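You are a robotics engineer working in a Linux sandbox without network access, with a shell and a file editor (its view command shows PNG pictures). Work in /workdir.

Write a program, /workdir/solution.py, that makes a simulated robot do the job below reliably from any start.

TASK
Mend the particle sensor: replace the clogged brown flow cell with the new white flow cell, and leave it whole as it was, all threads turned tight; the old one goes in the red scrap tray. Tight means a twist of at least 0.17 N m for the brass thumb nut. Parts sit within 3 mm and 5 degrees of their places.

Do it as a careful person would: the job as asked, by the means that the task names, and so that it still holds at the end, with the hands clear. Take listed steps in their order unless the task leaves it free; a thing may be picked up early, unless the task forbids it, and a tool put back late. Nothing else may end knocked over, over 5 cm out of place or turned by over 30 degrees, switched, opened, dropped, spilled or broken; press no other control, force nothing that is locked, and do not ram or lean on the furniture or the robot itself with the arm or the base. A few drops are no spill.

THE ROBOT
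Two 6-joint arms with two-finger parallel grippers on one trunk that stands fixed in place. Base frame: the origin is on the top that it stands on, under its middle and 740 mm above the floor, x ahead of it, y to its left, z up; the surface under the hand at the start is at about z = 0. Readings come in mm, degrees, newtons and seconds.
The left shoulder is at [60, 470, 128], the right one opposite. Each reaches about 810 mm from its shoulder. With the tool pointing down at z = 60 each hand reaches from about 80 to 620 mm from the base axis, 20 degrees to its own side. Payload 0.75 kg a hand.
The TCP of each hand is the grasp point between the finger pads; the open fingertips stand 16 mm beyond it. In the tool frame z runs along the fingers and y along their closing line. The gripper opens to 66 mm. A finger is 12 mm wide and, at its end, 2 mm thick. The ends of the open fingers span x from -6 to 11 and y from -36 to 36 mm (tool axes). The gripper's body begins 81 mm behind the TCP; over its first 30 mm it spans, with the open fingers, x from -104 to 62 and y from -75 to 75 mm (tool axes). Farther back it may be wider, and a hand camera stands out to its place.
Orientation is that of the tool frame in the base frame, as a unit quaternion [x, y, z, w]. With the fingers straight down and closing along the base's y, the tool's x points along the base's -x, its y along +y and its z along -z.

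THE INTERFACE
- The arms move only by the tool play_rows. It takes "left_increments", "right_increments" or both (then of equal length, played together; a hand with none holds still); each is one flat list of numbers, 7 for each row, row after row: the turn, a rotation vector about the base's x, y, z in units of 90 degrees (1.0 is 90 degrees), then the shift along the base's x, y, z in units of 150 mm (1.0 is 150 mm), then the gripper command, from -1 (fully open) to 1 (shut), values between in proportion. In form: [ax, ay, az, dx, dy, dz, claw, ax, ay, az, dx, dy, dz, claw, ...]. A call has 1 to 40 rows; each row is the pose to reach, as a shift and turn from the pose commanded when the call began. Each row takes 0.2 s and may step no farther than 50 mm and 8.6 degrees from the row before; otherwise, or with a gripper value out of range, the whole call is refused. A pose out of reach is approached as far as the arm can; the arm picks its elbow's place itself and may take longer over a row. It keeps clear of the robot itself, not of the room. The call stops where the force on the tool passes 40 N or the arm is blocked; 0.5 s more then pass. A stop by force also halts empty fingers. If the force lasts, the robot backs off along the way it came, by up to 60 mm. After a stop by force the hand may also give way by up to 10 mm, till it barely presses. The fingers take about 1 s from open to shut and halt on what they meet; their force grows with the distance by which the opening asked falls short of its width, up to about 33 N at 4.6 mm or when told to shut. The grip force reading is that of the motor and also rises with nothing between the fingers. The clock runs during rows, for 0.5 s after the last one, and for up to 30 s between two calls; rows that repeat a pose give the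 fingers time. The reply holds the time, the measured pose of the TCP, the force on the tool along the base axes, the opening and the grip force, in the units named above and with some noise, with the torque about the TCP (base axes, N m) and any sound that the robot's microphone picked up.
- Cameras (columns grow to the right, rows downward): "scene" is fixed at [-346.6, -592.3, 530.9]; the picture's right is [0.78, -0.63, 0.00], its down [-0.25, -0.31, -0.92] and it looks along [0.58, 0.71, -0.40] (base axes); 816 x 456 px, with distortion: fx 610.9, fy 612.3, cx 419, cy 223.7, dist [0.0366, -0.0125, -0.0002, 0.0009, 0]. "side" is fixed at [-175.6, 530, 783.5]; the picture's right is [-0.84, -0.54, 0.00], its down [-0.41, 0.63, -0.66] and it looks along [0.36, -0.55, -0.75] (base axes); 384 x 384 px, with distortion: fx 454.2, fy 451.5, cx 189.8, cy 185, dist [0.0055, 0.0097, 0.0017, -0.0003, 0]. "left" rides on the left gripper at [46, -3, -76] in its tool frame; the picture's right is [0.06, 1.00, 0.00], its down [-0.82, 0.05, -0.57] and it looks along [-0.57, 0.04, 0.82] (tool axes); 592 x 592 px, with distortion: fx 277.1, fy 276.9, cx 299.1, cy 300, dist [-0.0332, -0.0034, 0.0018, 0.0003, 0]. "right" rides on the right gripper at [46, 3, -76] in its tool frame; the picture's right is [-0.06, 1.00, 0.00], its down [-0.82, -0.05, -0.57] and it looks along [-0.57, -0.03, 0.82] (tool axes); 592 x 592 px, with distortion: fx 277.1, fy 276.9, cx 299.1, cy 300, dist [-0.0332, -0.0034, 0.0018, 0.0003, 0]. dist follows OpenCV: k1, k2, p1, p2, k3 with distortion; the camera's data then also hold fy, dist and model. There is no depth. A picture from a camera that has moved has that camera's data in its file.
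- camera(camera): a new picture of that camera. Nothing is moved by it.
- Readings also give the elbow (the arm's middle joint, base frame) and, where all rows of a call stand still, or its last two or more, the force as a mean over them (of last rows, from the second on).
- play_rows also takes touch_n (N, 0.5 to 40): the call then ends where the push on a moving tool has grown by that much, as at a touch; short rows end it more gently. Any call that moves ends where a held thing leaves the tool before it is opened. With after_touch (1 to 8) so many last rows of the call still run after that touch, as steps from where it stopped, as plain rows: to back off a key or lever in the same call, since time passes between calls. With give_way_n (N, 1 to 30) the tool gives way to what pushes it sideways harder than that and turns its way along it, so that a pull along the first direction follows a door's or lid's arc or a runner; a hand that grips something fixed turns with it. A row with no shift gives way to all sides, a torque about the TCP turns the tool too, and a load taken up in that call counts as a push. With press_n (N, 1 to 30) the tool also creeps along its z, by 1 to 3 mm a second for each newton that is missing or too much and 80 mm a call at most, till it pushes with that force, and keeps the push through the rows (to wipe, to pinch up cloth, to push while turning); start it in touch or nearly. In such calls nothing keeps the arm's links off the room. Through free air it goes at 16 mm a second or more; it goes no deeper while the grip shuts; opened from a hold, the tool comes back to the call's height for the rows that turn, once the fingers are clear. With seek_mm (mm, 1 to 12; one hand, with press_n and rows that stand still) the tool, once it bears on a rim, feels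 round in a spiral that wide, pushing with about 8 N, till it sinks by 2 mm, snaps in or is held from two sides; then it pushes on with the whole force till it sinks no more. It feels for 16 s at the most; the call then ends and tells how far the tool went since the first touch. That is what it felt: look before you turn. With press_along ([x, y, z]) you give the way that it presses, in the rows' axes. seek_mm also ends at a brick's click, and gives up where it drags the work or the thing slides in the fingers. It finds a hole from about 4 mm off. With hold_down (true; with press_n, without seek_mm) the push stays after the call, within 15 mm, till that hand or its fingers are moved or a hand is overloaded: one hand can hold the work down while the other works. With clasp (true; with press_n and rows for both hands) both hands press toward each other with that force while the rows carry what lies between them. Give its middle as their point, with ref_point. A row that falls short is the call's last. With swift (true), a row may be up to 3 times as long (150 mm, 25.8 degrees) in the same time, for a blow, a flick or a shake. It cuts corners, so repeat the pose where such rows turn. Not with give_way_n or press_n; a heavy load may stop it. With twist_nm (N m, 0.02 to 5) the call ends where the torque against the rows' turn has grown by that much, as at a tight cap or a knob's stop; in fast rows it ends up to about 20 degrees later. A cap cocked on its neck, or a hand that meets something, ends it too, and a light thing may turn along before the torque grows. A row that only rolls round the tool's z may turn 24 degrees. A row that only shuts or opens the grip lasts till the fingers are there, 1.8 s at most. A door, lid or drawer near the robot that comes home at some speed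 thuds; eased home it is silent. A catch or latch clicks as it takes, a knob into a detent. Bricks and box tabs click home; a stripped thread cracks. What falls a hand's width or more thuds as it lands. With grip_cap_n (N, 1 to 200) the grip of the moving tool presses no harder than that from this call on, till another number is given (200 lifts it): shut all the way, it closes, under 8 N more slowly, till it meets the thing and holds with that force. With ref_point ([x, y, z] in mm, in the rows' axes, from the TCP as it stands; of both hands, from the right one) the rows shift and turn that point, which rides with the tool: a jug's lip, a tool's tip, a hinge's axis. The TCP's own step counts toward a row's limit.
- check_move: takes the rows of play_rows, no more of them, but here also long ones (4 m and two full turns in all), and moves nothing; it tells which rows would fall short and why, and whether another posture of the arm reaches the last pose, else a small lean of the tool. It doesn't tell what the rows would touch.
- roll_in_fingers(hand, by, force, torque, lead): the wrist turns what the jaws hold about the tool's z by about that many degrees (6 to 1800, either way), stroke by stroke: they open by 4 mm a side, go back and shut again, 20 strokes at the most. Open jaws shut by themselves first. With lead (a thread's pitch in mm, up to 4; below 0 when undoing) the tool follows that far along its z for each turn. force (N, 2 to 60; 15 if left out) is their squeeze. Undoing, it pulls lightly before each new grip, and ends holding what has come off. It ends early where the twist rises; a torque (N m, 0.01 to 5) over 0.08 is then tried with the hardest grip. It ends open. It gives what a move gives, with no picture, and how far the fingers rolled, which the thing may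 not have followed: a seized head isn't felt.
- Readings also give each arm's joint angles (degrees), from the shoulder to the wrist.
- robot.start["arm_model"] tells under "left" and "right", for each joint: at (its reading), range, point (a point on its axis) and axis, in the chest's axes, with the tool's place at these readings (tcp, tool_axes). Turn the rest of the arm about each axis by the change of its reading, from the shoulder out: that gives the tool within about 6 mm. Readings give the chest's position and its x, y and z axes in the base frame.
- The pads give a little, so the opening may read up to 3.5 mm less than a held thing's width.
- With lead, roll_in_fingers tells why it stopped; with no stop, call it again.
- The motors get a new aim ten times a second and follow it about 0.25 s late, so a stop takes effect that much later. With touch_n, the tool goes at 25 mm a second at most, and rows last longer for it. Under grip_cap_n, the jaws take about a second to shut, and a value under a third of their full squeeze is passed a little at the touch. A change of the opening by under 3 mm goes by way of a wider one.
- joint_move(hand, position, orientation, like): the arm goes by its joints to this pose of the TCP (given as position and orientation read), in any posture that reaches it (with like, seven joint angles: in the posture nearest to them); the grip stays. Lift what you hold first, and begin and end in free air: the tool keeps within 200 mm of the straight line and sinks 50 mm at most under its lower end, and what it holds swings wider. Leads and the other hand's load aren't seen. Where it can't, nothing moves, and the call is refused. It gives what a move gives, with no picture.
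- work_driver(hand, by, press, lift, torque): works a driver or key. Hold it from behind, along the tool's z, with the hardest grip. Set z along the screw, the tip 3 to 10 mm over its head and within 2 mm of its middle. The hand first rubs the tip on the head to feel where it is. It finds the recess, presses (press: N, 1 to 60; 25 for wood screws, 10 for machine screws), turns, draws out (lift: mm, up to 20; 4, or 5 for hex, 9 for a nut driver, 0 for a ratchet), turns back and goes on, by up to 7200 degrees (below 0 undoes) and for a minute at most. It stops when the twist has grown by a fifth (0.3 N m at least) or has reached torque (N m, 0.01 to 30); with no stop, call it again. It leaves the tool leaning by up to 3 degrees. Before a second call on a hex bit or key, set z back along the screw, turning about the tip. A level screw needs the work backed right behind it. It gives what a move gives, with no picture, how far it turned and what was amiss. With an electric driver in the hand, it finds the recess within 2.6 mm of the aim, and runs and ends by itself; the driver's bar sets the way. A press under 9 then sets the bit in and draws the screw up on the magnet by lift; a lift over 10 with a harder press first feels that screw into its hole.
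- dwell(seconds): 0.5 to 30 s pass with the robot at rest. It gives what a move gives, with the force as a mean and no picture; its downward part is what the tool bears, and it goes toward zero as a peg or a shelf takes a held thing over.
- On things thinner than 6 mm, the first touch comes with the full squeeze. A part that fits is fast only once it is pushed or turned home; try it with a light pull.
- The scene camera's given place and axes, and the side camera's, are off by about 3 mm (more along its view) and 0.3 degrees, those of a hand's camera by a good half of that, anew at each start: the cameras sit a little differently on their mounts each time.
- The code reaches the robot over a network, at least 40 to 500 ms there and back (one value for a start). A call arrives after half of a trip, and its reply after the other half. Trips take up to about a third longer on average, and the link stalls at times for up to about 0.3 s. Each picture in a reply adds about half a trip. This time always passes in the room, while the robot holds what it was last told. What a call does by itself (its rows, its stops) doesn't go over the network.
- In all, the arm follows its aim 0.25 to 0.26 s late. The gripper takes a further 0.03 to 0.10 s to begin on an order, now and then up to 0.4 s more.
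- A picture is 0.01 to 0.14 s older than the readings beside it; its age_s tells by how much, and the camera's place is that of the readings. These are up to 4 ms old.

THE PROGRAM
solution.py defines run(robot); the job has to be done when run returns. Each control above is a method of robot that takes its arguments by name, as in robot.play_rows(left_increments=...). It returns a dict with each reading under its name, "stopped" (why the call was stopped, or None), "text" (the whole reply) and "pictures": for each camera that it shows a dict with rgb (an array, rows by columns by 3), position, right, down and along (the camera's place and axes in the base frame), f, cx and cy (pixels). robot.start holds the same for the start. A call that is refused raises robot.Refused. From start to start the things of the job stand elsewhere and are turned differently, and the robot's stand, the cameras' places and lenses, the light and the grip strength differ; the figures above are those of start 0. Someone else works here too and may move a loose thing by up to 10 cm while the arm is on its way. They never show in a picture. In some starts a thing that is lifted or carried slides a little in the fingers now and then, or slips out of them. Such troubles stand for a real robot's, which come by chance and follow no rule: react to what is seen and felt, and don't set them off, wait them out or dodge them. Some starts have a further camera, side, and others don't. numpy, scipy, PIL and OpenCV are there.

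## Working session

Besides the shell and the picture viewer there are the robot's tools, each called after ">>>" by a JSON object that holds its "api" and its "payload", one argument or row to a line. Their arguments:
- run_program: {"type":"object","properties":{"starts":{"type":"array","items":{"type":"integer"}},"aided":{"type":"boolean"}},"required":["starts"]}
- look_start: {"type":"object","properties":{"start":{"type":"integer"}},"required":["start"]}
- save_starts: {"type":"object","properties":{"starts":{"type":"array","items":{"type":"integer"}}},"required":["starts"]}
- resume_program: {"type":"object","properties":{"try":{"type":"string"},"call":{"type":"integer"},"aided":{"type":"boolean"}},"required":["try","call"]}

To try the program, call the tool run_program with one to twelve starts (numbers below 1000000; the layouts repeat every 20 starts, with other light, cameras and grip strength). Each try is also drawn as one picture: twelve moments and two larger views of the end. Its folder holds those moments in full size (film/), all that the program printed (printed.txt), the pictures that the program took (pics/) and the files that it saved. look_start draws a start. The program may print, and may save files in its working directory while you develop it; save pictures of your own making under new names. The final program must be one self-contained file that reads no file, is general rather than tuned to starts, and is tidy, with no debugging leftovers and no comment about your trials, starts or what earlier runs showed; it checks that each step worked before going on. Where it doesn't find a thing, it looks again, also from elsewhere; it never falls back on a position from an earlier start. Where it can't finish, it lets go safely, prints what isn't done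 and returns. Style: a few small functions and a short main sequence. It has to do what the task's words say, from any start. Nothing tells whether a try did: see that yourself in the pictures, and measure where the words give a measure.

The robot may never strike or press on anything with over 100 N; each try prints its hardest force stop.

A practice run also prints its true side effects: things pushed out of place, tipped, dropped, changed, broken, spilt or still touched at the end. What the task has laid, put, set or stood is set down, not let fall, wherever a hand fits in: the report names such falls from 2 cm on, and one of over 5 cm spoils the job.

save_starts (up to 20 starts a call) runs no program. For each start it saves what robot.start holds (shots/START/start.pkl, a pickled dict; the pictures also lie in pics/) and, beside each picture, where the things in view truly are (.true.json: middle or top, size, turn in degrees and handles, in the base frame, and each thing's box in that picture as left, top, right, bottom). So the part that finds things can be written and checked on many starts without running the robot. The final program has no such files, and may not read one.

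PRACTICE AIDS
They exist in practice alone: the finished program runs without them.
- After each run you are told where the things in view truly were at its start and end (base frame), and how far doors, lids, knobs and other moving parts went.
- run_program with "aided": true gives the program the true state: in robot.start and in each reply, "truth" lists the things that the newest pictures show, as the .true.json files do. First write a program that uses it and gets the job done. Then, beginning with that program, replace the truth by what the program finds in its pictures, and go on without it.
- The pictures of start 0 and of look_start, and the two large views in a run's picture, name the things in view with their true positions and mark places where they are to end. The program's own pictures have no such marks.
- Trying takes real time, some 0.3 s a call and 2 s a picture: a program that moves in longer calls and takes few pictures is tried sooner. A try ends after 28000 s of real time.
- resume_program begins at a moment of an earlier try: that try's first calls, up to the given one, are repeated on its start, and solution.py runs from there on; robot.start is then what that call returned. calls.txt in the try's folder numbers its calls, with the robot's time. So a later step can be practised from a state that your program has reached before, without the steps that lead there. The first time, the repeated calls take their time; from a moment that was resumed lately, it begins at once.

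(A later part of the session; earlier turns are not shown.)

```bash
cd /workdir && cat things.py
```

```text
from arm import *
from scipy import ndimage

# Least and greatest log(red / green), log(blue / green) and log brightness, measured against the bench.
COLOURS = {"blue": ((-3, 0.2, -1.3), (-0.14, 3, 2)), "red": ((0.6, -1.2, -1.3), (4, 0.3, 2)),
           "white": ((0.025, -0.25, -0.7), (0.18, -0.06, 2)), "brass": ((0.14, -4, -1.3), (0.55, -0.45, 2)),
           "brown": ((0.2, -1.3, -1.3), (0.6, -0.22, 2))}


def tints(rgb):
    """Per pixel: log(red / green), log(blue / green) and log brightness."""
    logs = np.log(cv2.GaussianBlur(rgb.astype(np.float32), (0, 0), 0.8) + 8)
    return np.dstack([logs[..., 0] - logs[..., 1], logs[..., 2] - logs[..., 1], logs.max(2)])


def bench_tint(view):
    """The commonest pale tint in the half of a picture that looks down."""
    pixels = tints(view.rgb[:260:4, ::4]).reshape(-1, 3)
    return np.median(pixels[(np.abs(pixels[:, :2]).max(1) < 0.25) & (pixels[:, 2] > 4.3)], 0)


class Thing:
    """Something on the bench. Its frame lies in the middle of its foot; face is the pose and the half sizes
    of the side by which it is recognised, and yaws are the ways it is looked for."""

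    def __init__(self, name, shape, colour=None, face=None, pose=None, yaws=(0,)):
        self.name, self.shape, self.colour, self.face, self.pose, self.yaws = name, shape, colour, face, pose, yaws
        self.outline = np.vstack([s.points for s in shape])

    def distance(self, X):
        """From each point to the thing."""
        Y = apply(inv(self.pose), X)
        return np.min([np.linalg.norm(Y - np.clip(Y, s.lo, s.hi), axis=-1) for s in self.shape], 0)

    def clearance(self, points, enough=60):
        """From the nearest of the points to the thing, as far as it matters."""
        Y = apply(inv(self.pose), points)
        near = ((Y > self.outline.min(0) - enough) & (Y < self.outline.max(0) + enough)).all(1)
        return min(enough, self.distance(points[near]).min()) if near.any() else enough

    def probes(self):
        """Points on its face, and points round about it."""
        T, half = self.face[0], np.array(self.face[1], float)
        inner, outer = half - np.minimum(0.5 * half, 10), half + 12
        steps = [np.linspace(-1, 1, 2 + int(np.sqrt(h) / 2)) for h in half]
        on, about = lattice(*steps, [0]), lattice(*(np.linspace(-1, 1, len(s) + 1) for s in steps), [0])
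        about = about[np.abs(about).max(1) > 0.99]
        return apply(T, on * np.r_[inner, 0]), apply(T, about * np.r_[outer, 0])


def colour_votes(view, colour, others):
    """Per pixel: 1 where the colour shows, 0 where another does, and -1 where it is too dark or too bright to
    tell, or where the fingers or other known things are in the way."""
    tint = tints(view.rgb) - view.bench
    match = ((tint > COLOURS[colour][0]) & (tint < COLOURS[colour][1])).all(2).astype(np.uint8)
    match = cv2.morphologyEx(match, cv2.MORPH_OPEN, np.ones((3, 3)))
    free = view.free * (match | (tint[..., 2] > -1) & (view.rgb[..., 1] < 250))
    for other in others:
        X = apply(other.pose, other.outline)
        X = X[(X - view.T[:3, 3]) @ view.T[:3, 2] > 5]
        if len(X) > 2:
            cv2.fillConvexPoly(free, cv2.convexHull(np.rint(view.project(X)).astype(np.int32)), 0)
    return np.pad(np.where(free > 0, match, -1).astype(np.int8), 1, constant_values=-1)


def count_votes(views, maps, X, screens=()):
    """For each point: in how many pictures it has the colour, and in how many it can be seen at all."""
    hits = votes = 0
    for view, colours in zip(views, maps):
        u, v = np.clip(np.rint(view.project(X.reshape(-1, 3))).astype(int) + 1, 0, np.array(colours.shape[::-1]) - 1).T
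        seen = colours[v, u].reshape(X.shape[:-1])
        for shape, T in screens:
            seen[np.any([s.hides(apply(inv(T), view.T[:3, 3]), apply(inv(T), X)) for s in shape], 0)] = -1
        hits, votes = hits + (seen > 0), votes + (seen >= 0)
    return hits, votes


def likeness(thing, views, maps, spots):
    """For each spot (x, y, yaw): how far the thing's colour covers its face there and not the surroundings."""
    inner, outer = thing.probes()
    points, n, scores = np.vstack([inner, outer]), len(inner), []
    for some in np.array_split(spots, 1 + len(spots) // 2000):
        flat = (points[:, :2] @ [1, 1j]) * np.exp(1j * np.radians(some[:, 2:])) + some[:, :2] @ [[1], [1j]]
        hits, votes = count_votes(views, maps, np.stack(np.broadcast_arrays(flat.real, flat.imag, points[:, 2]), -1))
        scores.append(hits[:, :n].sum(1) / (votes[:, :n].sum(1) + n / 4) - hits[:, n:].sum(1) / (votes[:, n:].sum(1) + 1))
    return np.concatenate(scores)


def scan(thing, views, others, area):
    """Likely poses of a thing in an area (x0, x1, y0, y1), going by its colour; the best comes first."""
    half = np.array(thing.face[1], float)
    step, turn = 2 * np.sqrt(half.min()), thing.yaws[1] - thing.yaws[0] if len(thing.yaws) > 1 else 0
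    spots = lattice(np.arange(*area[:2], step), np.arange(*area[2:], step), thing.yaws)
    finer = lattice(*(np.unique(np.linspace(-s, s, 7)) for s in (step, step, turn)))
    maps = [colour_votes(view, thing.colour, others) for view in views]
    score = likeness(thing, views, maps, spots)
    for _ in range(4):
        spot = spots[score.argmax()]
        for scale in (3, 2, 1, 1) if half.min() > 100 else (1, 0.5):
            near = spot + scale * finer
            fine = likeness(thing, views, maps, near)
            spot = near[fine.argmax()]
        if fine.max() < 0.35:
            return
        x, y, yaw = spot
        yield frame((x, y, 0), (0, 0, yaw))
        score[np.hypot(spots[:, 0] - x, spots[:, 1] - y) < half.max() + 12] = -1


def lumps(part, views, others, screens, area, step=6):
    """The middles of the lumps in space that have the part's colour in the pictures; the likeliest comes first."""
    maps = [colour_votes(view, part.colour, [t for t in others if t.colour == part.colour]) for view in views]
    axes = np.arange(*area[:2], step), np.arange(*area[2:], step), np.arange(step / 2, max(130, part.size.max()), step)
    X = lattice(*axes)
    hits, votes = count_votes(views, maps, X)
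    likely = hits > 1
    hits[likely], votes[likely] = count_votes(views, maps, X[likely], screens)
    solid = (hits > 1) & (hits > 0.55 * votes)
    labels = ndimage.label(solid.reshape([len(a) for a in axes]))[0].ravel()
    bulk = np.bincount(labels)[1:] * step ** 3 / part.size.prod()
    firm = np.bincount(labels, hits)[1:] / np.bincount(labels)[1:]
    score = np.log(firm) - np.abs(np.log(bulk)) / 2
    return [np.average(X[labels == k + 1], 0, hits[labels == k + 1] ** 2) for k in np.argsort(-score) if bulk[k] > 0.1]


def flat_face(z, half):
    return frame((0, 0, z)), half


def on_bench(T, z):
    """The pose stood upright with its foot at height z."""
    return frame((*T[:2, 3], z), (0, 0, heading(T)))


def settled(T):
    """How a part comes to rest that is let go at T."""
    return T if level(T) else on_bench(T, 0)


def upright(T):
    return T[2, 2] > 0.996


def level(T):
    """Whether a side is up, whichever it is."""
    return np.abs(T[2, :3]).max() > 0.996


def squared(T):
    """The pose with a slight tilt taken out, whichever side is up."""
    k = np.abs(T[2, :3]).argmax()
    axis = T[:3, k] * np.sign(T[2, k])
    return nudged(T, np.r_[0, 0, 0, np.degrees(np.cross(axis, (0, 0, 1)))]) if level(T) else T


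class Part(Thing):
    """A thing that gets handled. Its proper holds (tool poses in its frame, each with a cost) are across its x,
    so far above its foot. It meets its guides when it is entry above its seat."""

    def __init__(self, name, shape, colour, grip_height, entry, seat, symmetry=360):
        super().__init__(name, shape, colour, pose=seat)
        self.grip_height, self.entry, self.seat, self.symmetry = grip_height, entry, seat, symmetry
        self.size, self.centre = shape[0].hi - shape[0].lo, (shape[0].hi + shape[0].lo) / 2
        self.round, self.flat = isinstance(shape[0], Rod), self.size[2] < self.size[0]
        ways = lattice(range(0, 360, 45), [0]) if self.round else lattice((90, -90), (0, 20, -20))
        self.holds = [(abs(lean) / 12, downward((0, 0, grip_height), yaw, lean)) for yaw, lean in ways]
        self.held, self.strokes, self.failed = None, 7, []

    def middle(self):
        return apply(self.pose, self.centre)

    def lay(self, T):
        """Take it to lie at T, or as near to that as the bench allows."""
        T = T if self.seated(T) else squared(T)
        self.pose = moved(T, (0, 0, max(0, -1 - self.lowest(T))))

    def lowest(self, T):
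        return apply(T, self.outline)[:, 2].min()

    def attitudes(self):
        """Poses about its middle for all the ways in which it can stand, lean or lie."""
        tilts, spins = (range(0, 181, 15), [0]) if self.round else (range(0, 106, 15), range(0, 180, 15))
        turns = [(way, tilt, spin) for tilt in tilts for spin in spins
                 for way in np.linspace(0, 360, 1 + int(23 * np.sin(np.radians(tilt))), endpoint=False)]
        return [frame(turn=turn) @ frame(-self.centre)
                for turn in Rot.from_euler("ZYZ", turns, degrees=True).as_rotvec(degrees=True)]

    def width(self, hold):
        return np.ptp(self.outline @ hold[:3, 1])

    def opening(self, hold):
        return min(OPEN, self.width(hold) + (18 if self.proper(hold) else 12))

    def proper(self, hold):
        return any(np.allclose(hold, h) for _, h in self.holds)

    def behind(self, across, lean):
        """How far the grasp point stays short of its middle, in a makeshift hold across this direction."""
        return 12

    def makeshifts(self, T):
        """Further holds, each with a cost, for when it has fallen or is hemmed in at T."""
        faces = np.vstack([sign * U[:3, :3].T for U in self.alike(T) for sign in (1, -1)])
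        long, holds = T[:3, self.size.argmax()] * self.size.max() / 4, []
        for x, y, z in np.unique(faces[np.abs(faces[:, 2]) < 0.65].round(6), axis=0):
            across = frame(turn=(0, 0, np.degrees(np.arctan2(-x, y)))) @ frame(turn=(np.degrees(np.arcsin(z)), 0, 0))
            for lean, aside in lattice((0, 20, -20, 45, -45), [0] if self.round else (0, 1, -1)):
                tool = across @ downward((0, 0, 0), 0, lean) @ frame((0, 0, -self.behind((x, y, z) @ T[:3, :3], lean)))
                tool = moved(tool, apply(T, self.centre) + aside * long)
                tips = apply(tool, lattice((-6, 11), [0], [16]))[:, 2].min()
                hold = inv(T) @ moved(tool, (0, 0, max(0, self.lowest(T) + 3.5 - tips)))
                clear_of_hand = apply(inv(hold), self.outline)[:, 2].min() > -55
                if self.width(hold) < 60 and abs(aside * long @ (x, y, z)) < 1 and clear_of_hand:
                    holds.append((4 + abs(lean) / 20 + 3 * abs(z) + 2 * abs(aside), hold))
        return holds

    def rests(self):
        """Ways to set it on level ground, each with a cost: upright, or else as near to that as it can be turned.
        A flat bar is set aslant on an edge, from where it falls flat."""
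        turns = [(0, 90, 0), (0, -90, 0), (90, 0, 0), (-90, 0, 0)] + [(180, 0, 0)] * self.round
        if self.flat and not self.round:
            turns = [(0, 54, 0), (0, -54, 0)]
        turned = [frame(turn=turn) @ frame(-self.centre) for turn in turns if not upright(self.pose)]
        return [(0, np.eye(4))] + [(9 - 7 * T[2, 2], moved(T, (0, 0, -self.lowest(T)))) for T in turned]

    def alike(self, T):
        return [T @ frame(turn=(0, 0, yaw)) for yaw in range(0, 360, self.symmetry)]

    def which_way_up(self, T, views, others):
        return T

    def likeliest(self, T):
        """Of the poses that look the same as T, the one that is most upright and least turned."""
        turns = [(0, 0, 0), (0, 0, 180)] + [(180, 0, 0), (0, 180, 0)] * bool(self.flat and not self.round)
        poses = [T @ frame(self.centre, turn) @ frame(-self.centre) for turn in turns]
        return max(poses, key=lambda U: 9 * U[2, 2] + (self.pose is not None and U[:3, 1] @ self.pose[:3, 1]))

    def seated(self, T=None):
        T = self.pose if T is None else T
        return upright(T) and np.hypot(*(T - self.seat)[:2, 3]) < 5 and abs((T - self.seat)[2, 3]) < self.entry + 4


class Hood(Part):
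    """A part that is open below, and whose outline is much the same whichever side is up."""

    def behind(self, across, lean):
        return (32 if abs(across[2]) > 0.7 else 20) / np.cos(np.radians(lean))

    def which_way_up(self, T, views, others):
        """Of the poses with the outline of T, the one whose labels and holes the pictures bear out."""
        rolls = [T @ frame(self.centre, (0, roll, 0)) @ frame(-self.centre) for roll in (0, 90, 180, 270)]
        T = max(rolls, key=lambda U: 3 * U[2, 2] + sum(evidence(view, HOOD, HOOD_MARKS, U, others) for view in views))
        return fit_jointly(views, HOOD, T, others)[0]


def on_sensor(T):
    return T is not None and (np.abs(T[:2, 3]) < (30, 95)).all()


PLINTH = [Box((-54.1, 54.1), (-119.2, 119.2), (0, 8)), Box((-31.65, 31.65), (-95.6, 95.6), (8, 30))]
CLOSED = PLINTH + [Box((-27.8, 27.8), (-90, 90), (30, 88))] + [
    rod for y in (-74, 74) for rod in (Rod(0, y, 11.6, (88, 102.7), 0.1), Ring((0, y, 102.7), 3.5, weight=0.5))]
OPENED = PLINTH + [solid for s in (-1, 1) for solid in (
    Box((-13.64, 13.64), sorted((s * 19.4, s * 41.55)), (54.1, 54.2)),
    Box((-13.3, 13.3), sorted((s * 19.7, s * 41.2)), (30, 54), 0),
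    Rod(0, s * 30, 2.45, (54.2, 80), 0.3), Rod(0, s * 74, 2.8, (34, 96), 0.2))]
HOOD = [Box((-27.9, 27.9), (-90, 90), (0, 58))] + [Ring((0, y, 58), 4) for y in (-74, 74)]
HOOD_MARKS = HOOD[1:] + [Box(x, (-45, 45), (18, 40)) for x in ((-28, -27.9), (27.9, 28))]
BAR = [Box((-13.85, 13.85), (-40.85, 40.85), (0, 10.3))] + [
    Ring((0, y, z), r, (flip, 0, 0)) for z, flip in ((10.3, 0), (0, 180)) for y, r in ((-30, 3.07), (0, 4.3), (30, 3.07))]
CELL = [Box((-9.75, 9.75), (-11.77, 11.77), (0, 50.1)), Rod(0, 0, 3, (50.1, 62), 0.5)]
WINDOWS = [ring for s in (-1, 1) for ring in (Ring((0, s * 12, 27), 7, (-s * 90, 0, 0), 2),
                                              Ring((s * 10, 0, 27), 7, (0, s * 90, 0), 2))]
NUT = [Rod(0, 0, 11.9, (5, 15)), Rod(0, 0, 7.5, (0, 5)), Ring((0, 0, 15), 3.5), Ring((0, 0, 0), 3.5, (180, 0, 0))]
TRAY = [Box((-50, 50), (-65, 65), (0, 4))] + [wall for s in (-1, 1) for wall in (
    Box(sorted((s * 47, s * 50)), (-65, 65), (4, 28)), Box((-50, 50), sorted((s * 62, s * 65)), (4, 28)))]
LEAFLET = [Box((0.51 * z + 5, 193), (-210, 210), (z, z + 19)) for z in np.arange(0, 265, 19)]
LEAFLET_FACE = frame((67.4, 0, 132.3), (0, -63, 0)), (148.5, 210)
MAST = [Box((-48, 48), (-48, 48), (0, 48)), Box((-38, 38), (-38, 38), (48, 115)), Box((-90, 15), (-20, 20), (115, 300))]
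ARM_FOOT = [Box((-200, 110), (-110, 110), (0, 25)), Box((-180, 75), (-75, 75), (25, 200))]
```

```bash
cd /workdir && cat job.py
```

```text
from things import *
import itertools
import functools

CARRY = 114.0
TIGHT = 0.17
WRIST = 165.0
NUT_TRAVEL = 6.1
VANTAGES = [((150, 260), -70, 15), ((150, 260), -20, 15), ((170, 350), -60, -10),
            ((130, 170), -90, 0), ((240, 220), -110, 0), ((70, 230), -120, 0), ((200, 330), 10, 0)]
STANCES = [((0, 120, 200), -90), ((40, 70, 160), -135), ((0, 60, 150), -90), ((-40, 70, 160), -45),
           ((-45, 40, 150), 0), ((-60, 170, 150), -70)]


def up(T, mm):
    return moved(T, (0, 0, mm))


def backed(tool, mm):
    """A tool's pose raised in the plane between its fingers."""
    way = np.cross(np.cross(tool[:3, 1], (0, 0, 1)), tool[:3, 1])
    return moved(tool, mm * way / np.linalg.norm(way))


@functools.lru_cache
def hand_points(opening):
    """Points on the fingers, the gripper's body and the camera, in the tool's frame."""
    across, face, side, z = lattice(np.linspace(0, 1, 4), (0, 1), (-1, 1), (16, 11, 5, -3, -13, -25, -40, -55, -70)).T
    flare = np.interp(-z, (-16, 36), (0, 20))
    fingers = np.c_[across * (17 + 2 * flare) - 6 - flare, side * (opening / 2 + face * (2 + flare)), z]
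    rail = lattice(np.linspace(-32, 32, 5), np.linspace(-75, 75, 11), (-80, -110))
    bracket = lattice(np.linspace(-104, -44, 5), np.linspace(-30, 30, 5), (-95, -140))
    return np.vstack([fingers, rail, bracket, lattice((46, 64), (-22, 0, 22), (-62, -90))])


def room(tool, opening, things):
    """How far a hand keeps from these things; nothing if it meets the bench."""
    points = apply(tool, hand_points(round(opening)))
    return min(t.clearance(points) for t in things) if points[:, 2].min() > 0 else 0


def own_body(arm):
    """The robot's arm feet and mast, where this arm reckons them."""
    feet = [Thing("arm", ARM_FOOT, pose=arm.base() @ frame((60, y, 0))) for y in (470, -470)]
    return feet + [Thing("mast", MAST, pose=arm.base())]


class Bench:
    """What is known of the things on the bench, in the sensor's frame, and the ways of looking at them."""

    def __init__(self, robot):
        self.arms = [Arm(robot, hand) for hand in ("left", "right")]
        self.sensor = Thing("sensor", CLOSED, "blue", flat_face(88, (28, 90)), np.eye(4), np.arange(-75, 91, 15))
        self.tray = Thing("scrap tray", TRAY, "red", flat_face(20, (50, 65)), None, np.arange(0, 180, 30))
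        self.leaflet = Thing("leaflet", LEAFLET, "white", LEAFLET_FACE, None, np.arange(-45, 46, 15))
        self.nuts = [Part("thumb nut", NUT, "brass", 20.5, 8, frame((0, y, 88)), 45) for y in (-74, 74)]
        self.hood = Hood("hood", HOOD, "blue", 47, 12, frame((0, 0, 30)))
        self.bar = Part("keeper bar", BAR, "red", 19.5, 12, frame((0, 0, 68)))
        self.old = Part("brown flow cell", CELL, "brown", 50, 16, frame((0, 0, 18)), 180)
        self.new = Part("white flow cell", CELL + WINDOWS, "white", 50, 16, frame((0, 0, 18)), 180)
        self.new.pose = None
        self.parts = [*self.nuts, self.hood, self.bar, self.old, self.new]
        self.things = [self.sensor, self.tray, self.leaflet, *self.parts]

    def others(self, thing):
        return [t for t in self.things if t is not thing and t.pose is not None]

    def in_the_way(self, thing):
        return [(t.shape, t.pose) for t in self.others(thing) if t is self.sensor or t in self.parts]

    def area(self, T=None, reach=130):
        """The bench within the arms' reach, or the part of it round a pose."""
        if T is not None:
            return T[0, 3] - reach, T[0, 3] + reach, T[1, 3] - reach, T[1, 3] + reach
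        x, y = self.arms[0].base()[:2, 3]
        return x - 70, x + 520, y - 480, y + 480

    def look(self, arm):
        view = arm.look()
        if arm.bench is None:
            arm.bench = bench_tint(view)
        view.bench = arm.bench
        for part in self.parts:
            if arm.part is part:
                part.pose = arm.tool() @ part.held
        return view

    def travel(self, arm, goal, within=None):
        """Up, across above everything, and down to a pose; the other arm makes room first."""
        for other in self.arms:
            if other is not arm and other.busy:
                self.withdraw(other)
        arm.busy = True
        height = CARRY + (arm.part.grip_height if arm.part else 26)
        here = arm.tool()
        if np.hypot(*(goal - here)[:2, 3]) > 12 or np.abs(gap_between(goal, here)[3:]).max() > 12:
            if here[2, 3] < height - 4:
                arm.go(up(here, height - here[2, 3]))
            if goal[2, 3] < height - 4:
                arm.go(up(goal, height - goal[2, 3]))
        arm.go(goal, within=within)

    def vantage(self, arm, k):
        (x, y), yaw, lean = VANTAGES[k]
        return arm.base() @ downward((x, arm.side * y, 250), arm.side * yaw, lean)

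    def withdraw(self, arm):
        arm.go(up(arm.tool(), max(0, CARRY + 26 - arm.tool()[2, 3])))
        arm.go(self.vantage(arm, 2), step=45)
        arm.busy = False

    def look_from(self, arm, T):
        self.travel(arm, T)
        return self.look(arm)

    def spot_sensor(self, arm, view):
        """Look for the closed sensor in a picture taken by an arm that knows only roughly where it is."""
        for T in scan(self.sensor, [view], [], self.area(np.eye(4))):
            guesses = [nudged(T, np.r_[0, 0, dz, 0, 0, turn]) for dz, turn in lattice(range(-30, 31, 15), range(-12, 13, 4))]
            T, share, cov = max((fit_pose(view, CLOSED, G, (30, 30, 30, 8, 8, 8), reaches=(5, 3, 2, 2, 2))
                                 for G in search_pose(view, CLOSED, guesses, 44)), key=lambda fit: fit[1])
            if share > 0.8 and abs(T[2, 3]) < 60 and T[2, 2] > 0.97:
                arm.expect(T)
                arm.sighted(view, T, cov)
                return True
        return False

    def sight(self, arm, view, pixels=0):
        """Let the arm learn where it truly is from a picture of the sensor."""
        shape, others = self.sensor.shape, [] if self.sensor.shape is CLOSED else self.in_the_way(self.sensor)
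        T = search_pose(view, shape, [np.eye(4)], pixels)[0] if pixels else np.eye(4)
        T, share, cov = fit_pose(view, shape, T, (20, 20, 20, 5, 5, 5) if pixels else (3, 3, 3, 1, 1, 1), others,
                                 (5, 3, 2, 2))
        if share > 0.7:
            arm.sighted(view, T, cov)
            arm.place_view(view)
        return share > 0.7

    def calibrate(self, arm):
        """Let an arm learn its errors by looking at the sensor from all round; gives the pictures."""
        views = []
        for (x, y, z), yaw in STANCES * 2:
            poses = (downward((x, arm.side * (y + more), z), arm.side * yaw) for more in range(0, 300, 20))
            T = next((T for T in poses if arm.effort(T) < 1.5 and room(T, OPEN, own_body(arm)) > 15), None)
            if T is not None and len(arm.sightings) < len(STANCES):
                views.append(self.look_from(arm, T))
                if not (arm.sightings and self.sight(arm, views[-1], pixels=24)):
                    self.spot_sensor(arm, arm.place_view(views[-1]))
        if len(arm.sightings) < 4:
            raise Trouble(f"the {arm.hand} camera doesn't make out the sensor")
        return views

    def overview(self):
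        """Pictures from the vantages till they show the hood, apart from the leaflet's drawings; and its place."""
        wide = []
        for k in range(len(VANTAGES)):
            for arm in self.arms:
                arm.go(self.vantage(arm, k), step=45)
                wide.append((arm, self.look(arm)))
            if k > 1:
                views = [view for _, view in wide]
                self.leaflet.pose = next(scan(self.leaflet, views, [], self.area()), None)
                for place in lumps(self.hood, views, [], [], self.area(), step=8):
                    if self.leaflet.pose is None or self.leaflet.distance(place) > 50:
                        return wide, frame((*place[:2], 0))
        raise Trouble("the sensor isn't to be seen")

    def survey(self):
        """Find the sensor, let both arms learn their errors at it, and find the loose things."""
        for arm in self.arms:
            arm.settle()
        (wide, rough), close = self.overview(), []
        for arm in self.arms:
            arm.expect(rough)
            close += [(arm, view) for view in self.calibrate(arm)]
            rough = inv(arm.base())
        self.things += own_body(arm)
        self.sensor.shape, self.sensor.colour = OPENED, None
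        wide, close = ([arm.place_view(view) for arm, view in views] for views in (wide, close))
        self.leaflet.pose = next(scan(self.leaflet, wide, self.others(self.leaflet), self.area()), None)
        self.find_tray(wide)
        self.locate(self.new, wide + close)

    def look_about(self):
        """Pictures from one vantage after another, by the hands that are free."""
        for k in range(len(VANTAGES)):
            for arm in self.arms:
                if not arm.part:
                    yield self.look_from(arm, self.vantage(arm, k))

    def look_round(self, place):
        """Pictures of a place from three sides, as far as an arm gets there."""
        ring = [frame((*place[:2], 150), (0, 0, yaw)) @ downward((-55, 0, 0)) for yaw in range(0, 360, 30)]
        ring = [T for T in ring if room(T, OPEN, self.others(None)) > 15]
        arm = min(self.arms, key=lambda arm: sum(min(3, arm.effort(T)) for T in ring))
        ring = sorted((T for T in ring if arm.effort(T) < 2), key=lambda T: arm.readings_for(T)[5])
        arm.grip(OPEN)
        return [self.look_from(arm, ring[k * len(ring) // 6]) for k in (1, 3, 5) if len(ring) > 2]

    def find_tray(self, views):
        """Find the tray in the pictures at hand, or else in further ones."""
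        for views in itertools.chain([views], ([view] for view in self.look_about())):
            for self.tray.pose in scan(self.tray, views, self.others(self.tray), self.area()):
                return
        raise Trouble("the scrap tray isn't to be seen")

    def recognise(self, part, views, place):
        """The pose of a part near a place, and how well the pictures bear it out. It is sought standing or
        lying level, and then also leaning, if there is something to lean on."""
        others, area = self.in_the_way(part), self.area(frame(place), 25 + part.size.max() / 2)
        small, best = [view.shrunk(min(1, 70 / part.size.max())) for view in views], (0, None)
        for middle in lumps(part, views, self.others(part), others, area, step=4)[:1]:
            beside = min(t.distance(middle) for t in self.others(part)) < 0.7 * part.size.max()
            for leaning in (False, True)[:1 + beside]:
                guesses = [moved(T, middle) for T in part.attitudes() if level(T) != leaning]
                for screens, keep in (((), 60), (others, 8)):
                    guesses = search_jointly(small, part.shape, guesses, middle, screens, keep)
                fits = [fit_jointly(small + views, part.shape, G, others) for G in guesses]
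                best = max([best] + [(np.average(sorted(shares[-3:]), weights=(1, 2, 2)), T) for T, shares in fits],
                           key=lambda fit: fit[0])
                if best[0] > 0.8:
                    break
        return best

    def examine(self, part, place):
        """Look at a place from several sides; if the part is there, take its pose."""
        views = self.look_round(place)
        share, T = self.recognise(part, views, place) if views else (0, None)
        if share > 0.64:
            part.lay(part.likeliest(part.which_way_up(T, views, self.in_the_way(part))))
        return share > 0.64

    def locate(self, part, views=()):
        """Find a part by its colour in the pictures at hand or round where it was, or else further afield."""
        views, tried = list(views or self.look_round(part.middle())), []

        def promising(place):
            drawn = self.leaflet.pose is not None and self.leaflet.distance(place) < 8
            return not drawn and all(np.linalg.norm(place - old) > 20 for old in tried)

        for further in itertools.chain([[]], ([view] for view in self.look_about())):
            views += further
            places = lumps(part, views, self.others(part), self.in_the_way(part), self.area()) if views else []
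            for place in list(filter(promising, places))[:1 if further else 2]:
                tried.append(place)
                if self.examine(part, place):
                    return
        raise Trouble(f"the {part.name} isn't to be seen")

    def check(self, arm, part, pixels=14):
        """Look whether a part is still about where it was, and take its pose afresh."""
        view, others = self.look(arm), self.in_the_way(part)
        if on_sensor(part.pose):
            self.sight(arm, view)
        guesses, spread = [part.pose], (2, 2, 2, 1.5, 1.5, 2)
        if not part.seated():
            turned = [nudged(part.pose, np.r_[np.zeros(5), yaw]) for yaw in (-4, 0, 4)]
            guesses += search_pose(view, part.shape, turned, pixels, others, height=part.middle()[2])
            tilt = 0.4 if level(part.pose) else 3
            spread = (10, 10, 0.3 if part.round else 2.5, tilt, tilt, 10)
        T, share, _ = max((fit_pose(view, part.shape, G, spread, others, (4, 3, 2, 2)) for G in guesses),
                          key=lambda fit: fit[1])
        if share > 0.55:
            part.lay(T)
        return share > 0.55

    def pinpoint(self, arm, nut):
        """Measure exactly where a nut stands on the hood, between the fingers."""
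        view = self.look(arm)
        self.sight(arm, view)
        view.free[:] = 1
        T = search_pose(view, NUT, [nut.pose], 16, height=nut.pose[2, 3] + 15)[0]
        nut.pose, share, _ = fit_pose(view, NUT, T, (3, 3, 0.02, 0.02, 0.02, 1), (), (4, 3, 2, 2))
        if share < 0.45:
            raise Trouble("the thumb nut doesn't stand on the hood")

    def regard(self, arm):
        """See how the part lies in the fingers now; it can slide between the pads and turn about their axis."""
        part, view = arm.part, self.look(arm)
        own = copy.copy(view)
        own.T, own.free = arm.eye(), np.ones_like(view.free)
        pitches = [0] if part.round else range(-16, 17, 4)
        slides = [frame((0, 0, dz), (0, pitch, 0)) @ part.held for dz, pitch in lattice((-4, 0, 4, 8), pitches)]
        fits = []
        for k, G in enumerate([part.held] + search_pose(own, part.shape, slides, 16, keep=3)):
            d = gap_between(G @ arm.hold, np.eye(4))
            prior = frame(d[:3] * [1, 0, 1], (0, d[4], 0)) @ inv(arm.hold)
            T, share, _ = fit_pose(own, part.shape, G, (3, 1.5, 3, 0.4, 0.1 if part.round else 3, 0.4), (), (4, 3, 2, 2), prior)
            fits.append((share + 0.08 * (k == 0), T))
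        share, held = max(fits, key=lambda fit: fit[0])
        if share > 0.66:
            part.held = held
        part.pose = arm.tool() @ part.held
        return view


def effort(bench, arm, part, T, hold):
< truncated lines 298-308 >
...n(bench, part, goals, holding=None):
    """The cheapest arm, hold and goal for moving a part, or None; ways that went wrong before cost more."""
    holds = part.holds * bool(upright(part.pose)) + ([] if goals is at_seat or part.seated() else part.makeshifts(part.pose))
    ways = [(0, holding, holding.hold)] if holding else [
        (cost + effort(bench, arm, part, part.pose, hold) + sum(a is arm and np.allclose(h, hold) for a, h in part.failed),
         arm, hold) for arm in bench.arms for cost, hold in holds]
    least, best, goals = np.inf, None, sorted(goals(bench, part), key=lambda goal: goal[0])
    for first, arm, hold in sorted(ways, key=lambda way: way[0]):
        for second, goal in goals:
            if first + second >= least:
                break
            cost = first + second + effort(bench, arm, part, goal, hold)
            if cost < least:
                least, best = cost, (arm, hold, goal)
    return best


def free_spots(bench, part):
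    """Places to set a part down, each with a cost: roomy, near its seat and well within an arm's reach."""
    base, rests = bench.arms[0].base(), part.rests()
    half = np.abs(np.vstack([apply(T, part.outline) for _, T in rests])).max(0)
    long = half[1] > 2 * half[0]
    rim = lattice(np.linspace(-half[0], half[0], 3), np.linspace(-half[1], half[1], 7), [12])
    spots = lattice(np.arange(0, 420, 15), np.arange(-420, 421, 15), (0, 45, 90, -45) if long else [0])
    poses = np.array([base @ frame((x, y, 0), (0, 0, yaw)) for x, y, yaw in spots])
    X = rim @ poses[:, :3, :3].transpose(0, 2, 1) + poses[:, None, :3, 3]
    reach = np.hypot(spots[:, 0] - 60, np.abs(spots[:, 1]) - 470)
    cost = np.hypot(*(poses - part.seat)[:, :2, 3].T) / 100 + np.abs(spots[:, 2]) / 150 + np.maximum(0, reach - 480) / 40
    cost[(apply(inv(base), X)[..., 0].min(1) < -40) | (reach < 190)] = np.inf
    for other in bench.others(part):
        free = other.distance(X).min(1)
        wanted = 90 if other is bench.new else 50
        cost += np.where(free > 18, np.maximum(0, wanted - free) / 20, np.inf)
    if bench.leaflet.pose is not None:
        cost[apply(inv(bench.leaflet.pose), X)[..., 0].max(1) > -18] = np.inf
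    goals = []
    while len(goals) < 18 and cost.min() < np.inf:
        k = cost.argmin()
        goals.append((cost[k], on_bench(poses[k], 0)))
        cost[np.abs(spots - spots[k]).max(1) < 50] = np.inf
    yaws = range(0, 360, (360 if long else 90) // (1 if upright(part.pose) else 2))
    return [(cost + more, T @ frame(turn=(0, 0, yaw)) @ rest) for cost, T in goals for yaw in yaws for more, rest in rests]


def stopovers(bench, part, goals):
    """Free spots, at a higher cost where it is hard to bring the part on to a goal, or to stand it up."""
    fit = [(arm, hold) for arm in bench.arms for _, hold in part.holds
           if any(effort(bench, arm, part, T, hold) < np.inf for _, T in goals)]
    spots = []
    for cost, T in free_spots(bench, part):
        rest = settled(T)
        ways = fit if upright(rest) else [(arm, hold) for arm in bench.arms for more, hold in part.makeshifts(rest)
                                          if hold[2, 2] < -0.6 and more < 7]
        spots.append((cost + 8 * all(effort(bench, arm, part, rest, hold) > 4 for arm, hold in ways), T))
    return spots


def in_tray(bench, part):
    return [(cost, up(bench.tray.pose, 4) @ frame(turn=(0, 0, yaw)) @ rest)
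            for yaw in range(0, 360, 30) for cost, rest in part.rests()]


def at_seat(bench, part):
    return [(0, T) for T in part.alike(part.seat)]


def lower(arm, start, way, step=3.0):
    """From a pose, go straight down in short steps till something bears the tool. False if nothing does."""
    for depth in np.arange(step, way + step, step):
        before = arm.tool()[2, 3]
        done = arm.follow(arm.path(up(start, -depth), 35)[-1:], free=False)
        z = arm.tool()[2, 3]
        if not done or before - z < 0.4 * step and z - start[2, 3] + depth + max(0, arm.push) / 3 > 6.5:
            return True
    return False


def holding(arm):
    return arm.opening == 0 and -3.5 < arm.gap - arm.width < 1.7


def over_stud(arm, nut, turned, wrist):
    """The tool's pose for gripping a nut that stands so many degrees from tight, with the wrist wound thus."""
    T = up(nut.seat, np.clip(turned / 360, 0, NUT_TRAVEL)) @ downward((0, 0, nut.grip_height))
    return T @ frame(turn=(0, 0, wrist - arm.readings_for(T)[5] * arm.chain.spin))


def regrip(arm, nut, turned, wrist):
    arm.grip(arm.width + 13)
    arm.roll(wrist - arm.wound())
    goal = over_stud(arm, nut, turned, wrist)
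    if arm.off(goal) > 1.1:
        arm.go(goal, within=1)
    arm.grip(0)
    if not holding(arm):
        raise Trouble("the thumb nut isn't on its stud")


def comes_off(arm):
    """Pull lightly at what the fingers hold; let go of the pull if it stays."""
    start = arm.tool()
    for pull in (4, 8):
        arm.follow(arm.path(up(start, pull), 35)[-1:], free=False)
        if arm.tool()[2, 3] - start[2, 3] > 3.5:
            return True
    arm.follow(arm.path(start, 35)[-1:], free=False)
    arm.relax()
    return False


def unscrew(arm, nut):
    for stroke in range(14):
        regrip(arm, nut, stroke * 2 * WRIST, WRIST)
        arm.roll(-2 * WRIST)
        if stroke >= nut.strokes - 1 and comes_off(arm):
            nut.strokes = 1
            return
    raise Trouble("the thumb nut doesn't come off")


def twist(arm):
    return arm.reply[arm.hand + "_wrist_torque"][2]


def tighten(arm, idle):
    """Turn on in small steps, reading the twist. The greatest twist that two readings in a row bore out."""
    twists = [0.0, 0.0]
    while len(twists) < 20 and arm.wound() < WRIST and min(twists[-2:]) < 1.5 * TIGHT:
        arm.roll(2 if twists[-1] > TIGHT else 5)
        twists.append(twist(arm) - idle)
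    return max(map(min, twists, twists[1:]))


def screw_on(arm, nut, left):
    """Run a nut down its stud, about so many degrees, and tighten it."""
    arm.part, idle = None, [0.0]
    for _ in range(12):
        nut.pose = up(nut.seat, max(0, left / 360))
        regrip(arm, nut, left, -WRIST)
        if arm.roll(2 * WRIST, step=23.5 if left > 400 else 9, twist_nm=0.2):
            idle.append(twist(arm))
        elif tighten(arm, np.median(idle)) > 1.3 * TIGHT:
            if left - (arm.wound() + WRIST) > 360:
                raise Trouble("the thumb nut binds before it is down")
            return
        left -= arm.wound() + WRIST
    raise Trouble("the thumb nut doesn't get tight")


def pick(bench, part, goals):
    """Take a part up, in a way that suits one of the goals; gives the arm and that goal."""
    for _ in range(6):
        way = plan(bench, part, goals)
        if way is None:
            return None
        (arm, hold, goal), expected = way, part.pose
        arm.hold, arm.width = hold, part.width(hold)
        arm.settle()
        arm.grip(part.opening(hold))
        bench.travel(arm, backed(part.pose @ hold, 50))
        if not bench.check(arm, part, pixels=30):
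            bench.locate(part)
        elif np.abs(gap_between(part.pose, expected)).max() < 12:
            arm.go(backed(part.pose @ hold, 24), within=1.5)
            if bench.check(arm, part) and np.abs(gap_between(part.pose, expected)).max() < 15:
                break
    else:
        raise Trouble(f"the {part.name} isn't where the hand looks for it")
    if part.round and part.seated():
        arm.go(part.seat @ hold, step=12)
        unscrew(arm, part)
    else:
        arm.go(squared(part.pose) @ hold, step=12, within=1)
        arm.grip(0)
    if not holding(arm):
        raise Trouble(f"the fingers didn't get the {part.name}")
    arm.part, part.held = part, inv(hold)
    arm.draw(part.entry + 8 if on_sensor(part.pose) else 12)
    bench.regard(arm)
    return arm, goal


def let_go(bench, arm, part, pose):
    """Open the fingers and back away; whether the part is then seen at this pose."""
    if not part.round or not on_sensor(pose):
        arm.relax()
    arm.part = None
    part.lay(pose)
    arm.grip(part.opening(arm.hold))
    arm.go(backed(arm.tool(), 45), step=20)
    return bench.check(arm, part)


def set_down(bench, arm, part, goal):
    bench.travel(arm, up(goal, 40) @ inv(part.held))
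    bench.regard(arm)
    arm.go(up(goal, 11) @ inv(part.held), step=15, within=2)
    if not lower(arm, arm.tool(), 27):
        raise Trouble(f"nothing bears the {part.name}")
    if not let_go(bench, arm, part, settled(moved(goal, (arm.tool() @ part.held - goal)[:3, 3]))):
        bench.locate(part)
        raise Trouble(f"the {part.name} doesn't stand where it was put")


def scrap(bench, arm, part, goal):
    """Stand a part in the tray, wherever that is by the time the hand gets there."""
    for _ in range(4):
        before = bench.tray.pose
        bench.travel(arm, up(goal, CARRY - 4) @ inv(part.held))
        bench.find_tray([bench.look(arm)])
        way = plan(bench, part, in_tray, arm)
        if way is None:
            break
        if np.hypot(*(bench.tray.pose - before)[:2, 3]) < 15:
            return set_down(bench, arm, part, moved(goal, (bench.tray.pose - before)[:3, 3]))
        goal = way[2]
    raise Trouble("the hand doesn't get over the scrap tray")


def insert(bench, arm, part, goal):
    """Lead a part onto its guides and down to its seat."""
    def height():
        return (arm.tool() @ part.held - goal)[2, 3]

    bench.travel(arm, up(goal, part.entry + 14) @ inv(part.held))
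    for _ in range(4):
        for gap, within in ((7, 2), (3.5, 0.7)):
            bench.sight(arm, bench.regard(arm))
            over = up(goal, part.entry + gap) @ inv(part.held)
            arm.go(over, step=12, within=within)
        lower(arm, over, part.entry + 12)
        if height() > part.entry / 3:
            arm.seek()
        if height() < part.entry / 3:
            if not let_go(bench, arm, part, goal) or np.abs(gap_between(part.pose, goal)).max() > 3:
                raise Trouble(f"the {part.name} doesn't sit right")
            return
        arm.draw(part.entry + 10 - height())
    raise Trouble(f"the {part.name} doesn't go home")


def square_up(bench, arm, nut, goal):
    """Stand a held nut on the hood beside its stud and grip it afresh, so that it sits square and at a known depth."""
    over = moved(goal, (0, -goal[1, 3] / 2, 9)) @ inv(nut.held)
    bench.travel(arm, over)
    if not lower(arm, over, 21):
        raise Trouble("the hood doesn't bear the thumb nut")
    arm.relax()
    arm.part, nut.pose = None, on_bench(arm.tool() @ nut.held, goal[2, 3])
    arm.grip(arm.width + 10)
    bench.pinpoint(arm, nut)
    arm.go(nut.pose @ arm.hold, within=1)
    arm.grip(0)
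    bench.pinpoint(arm, nut)
    arm.part, nut.held = nut, inv(arm.tool()) @ nut.pose
    arm.go(up(arm.tool(), 15), step=12)


def start_thread(bench, arm, nut, goal):
    """Put a held nut on its stud and give it a first stroke. The degrees turned, or 0 if the thread didn't take."""
    arm.go(up(goal, 14) @ inv(nut.held), step=12)
    bench.sight(arm, bench.look(arm))
    over = up(goal, 10.5) @ inv(nut.held)
    arm.go(over, step=12, within=0.7)
    lower(arm, over, 12, step=2)
    if (arm.tool() @ nut.held - goal)[2, 3] > NUT_TRAVEL + 0.4:
        arm.seek()
        arm.follow(arm.path(up(goal, NUT_TRAVEL - 3) @ inv(nut.held), 35)[-1:], free=False)
    start = arm.wound()
    arm.roll(WRIST - start, twist_nm=0.2)
    return 0 if comes_off(arm) else arm.wound() - start


def fasten(bench, arm, nut, goal):
    goal = over_stud(arm, nut, 0, -WRIST + 8) @ inv(arm.hold)
    for _ in range(6):
        square_up(bench, arm, nut, goal)
        turned = start_thread(bench, arm, nut, goal)
        if turned:
            break
        arm.draw(12)
        bench.regard(arm)
    else:
        raise Trouble("the thumb nut's thread doesn't take")
    screw_on(arm, nut, NUT_TRAVEL * 360 - turned)
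    if not let_go(bench, arm, nut, nut.seat) or nut.pose[2, 3] > nut.seat[2, 3] + 3.5:
        raise Trouble("the thumb nut isn't down")


def free_hands(bench):
    """Set down what is still held, and bring the hands up; gives the parts that have slipped from them."""
    lost = []
    for arm in bench.arms:
        part = arm.part
        if part and arm.gap > arm.width - 5:
            arm.draw(max(0, CARRY + part.grip_height - arm.tool()[2, 3]))
            way = plan(bench, part, free_spots, arm)
            if way is None:
                raise Trouble(f"there is no place for the {part.name}")
            set_down(bench, arm, part, way[2])
        elif arm.busy:
            if part:
                arm.part, part.pose = None, on_bench(arm.tool() @ part.held, 0)
                lost.append(part)
            arm.settle()
            arm.grip(min(OPEN, arm.gap + 14))
            arm.go(up(arm.tool(), max(0, CARRY + 26 - arm.tool()[2, 3])))
    return lost


def move(bench, part, goals, put):
    """Bring a part to one of its goals, by way of the bench if no hold serves both ends; start over on trouble."""
    troubled = False
    for _ in range(10):
        try:
            for lost in free_hands(bench) if troubled else ():
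                bench.locate(lost)
            troubled = False
            taken = pick(bench, part, goals)
            if taken:
                return put(bench, taken[0], part, taken[1])
            if goals is in_tray and (np.abs(apply(inv(bench.tray.pose), part.middle())) < (42, 57, 40)).all():
                return
            taken = pick(bench, part, lambda *_: stopovers(bench, part, goals(bench, part)))
            if taken is None:
                bench.locate(part)
                raise Trouble(f"no hand gets at the {part.name}")
            set_down(bench, taken[0], part, taken[1])
        except Trouble as trouble:
            print(f"{trouble}; trying again")
            part.failed += [(arm, arm.hold) for arm in bench.arms if arm.busy and arm.hold is not None]
            troubled = True
    raise Trouble(f"the {part.name} couldn't be moved")


def run(robot):
    bench = Bench(robot)
    steps = [("take off", part, free_spots, set_down) for part in (*bench.nuts, bench.hood, bench.bar)]
    steps += [("scrap", bench.old, in_tray, scrap)]
    steps += [("put in", part, at_seat, insert) for part in (bench.new, bench.bar, bench.hood)]
    steps += [("tighten", nut, at_seat, fasten) for nut in bench.nuts]
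    try:
        bench.survey()
        while steps:
            move(bench, *steps[0][1:])
            steps.pop(0)
        print("The sensor is mended.")
    except (Trouble, robot.Refused) as trouble:
        print(f"Stopped: {trouble}. Not done:", ", ".join(f"{verb} the {part.name}" for verb, part, *_ in steps))
    try:
        if steps:
            free_hands(bench)
        for arm in bench.arms:
            if arm.busy:
                bench.withdraw(arm)
    except (Trouble, robot.Refused) as trouble:
        print(f"The hands aren't clear: {trouble}.")
```

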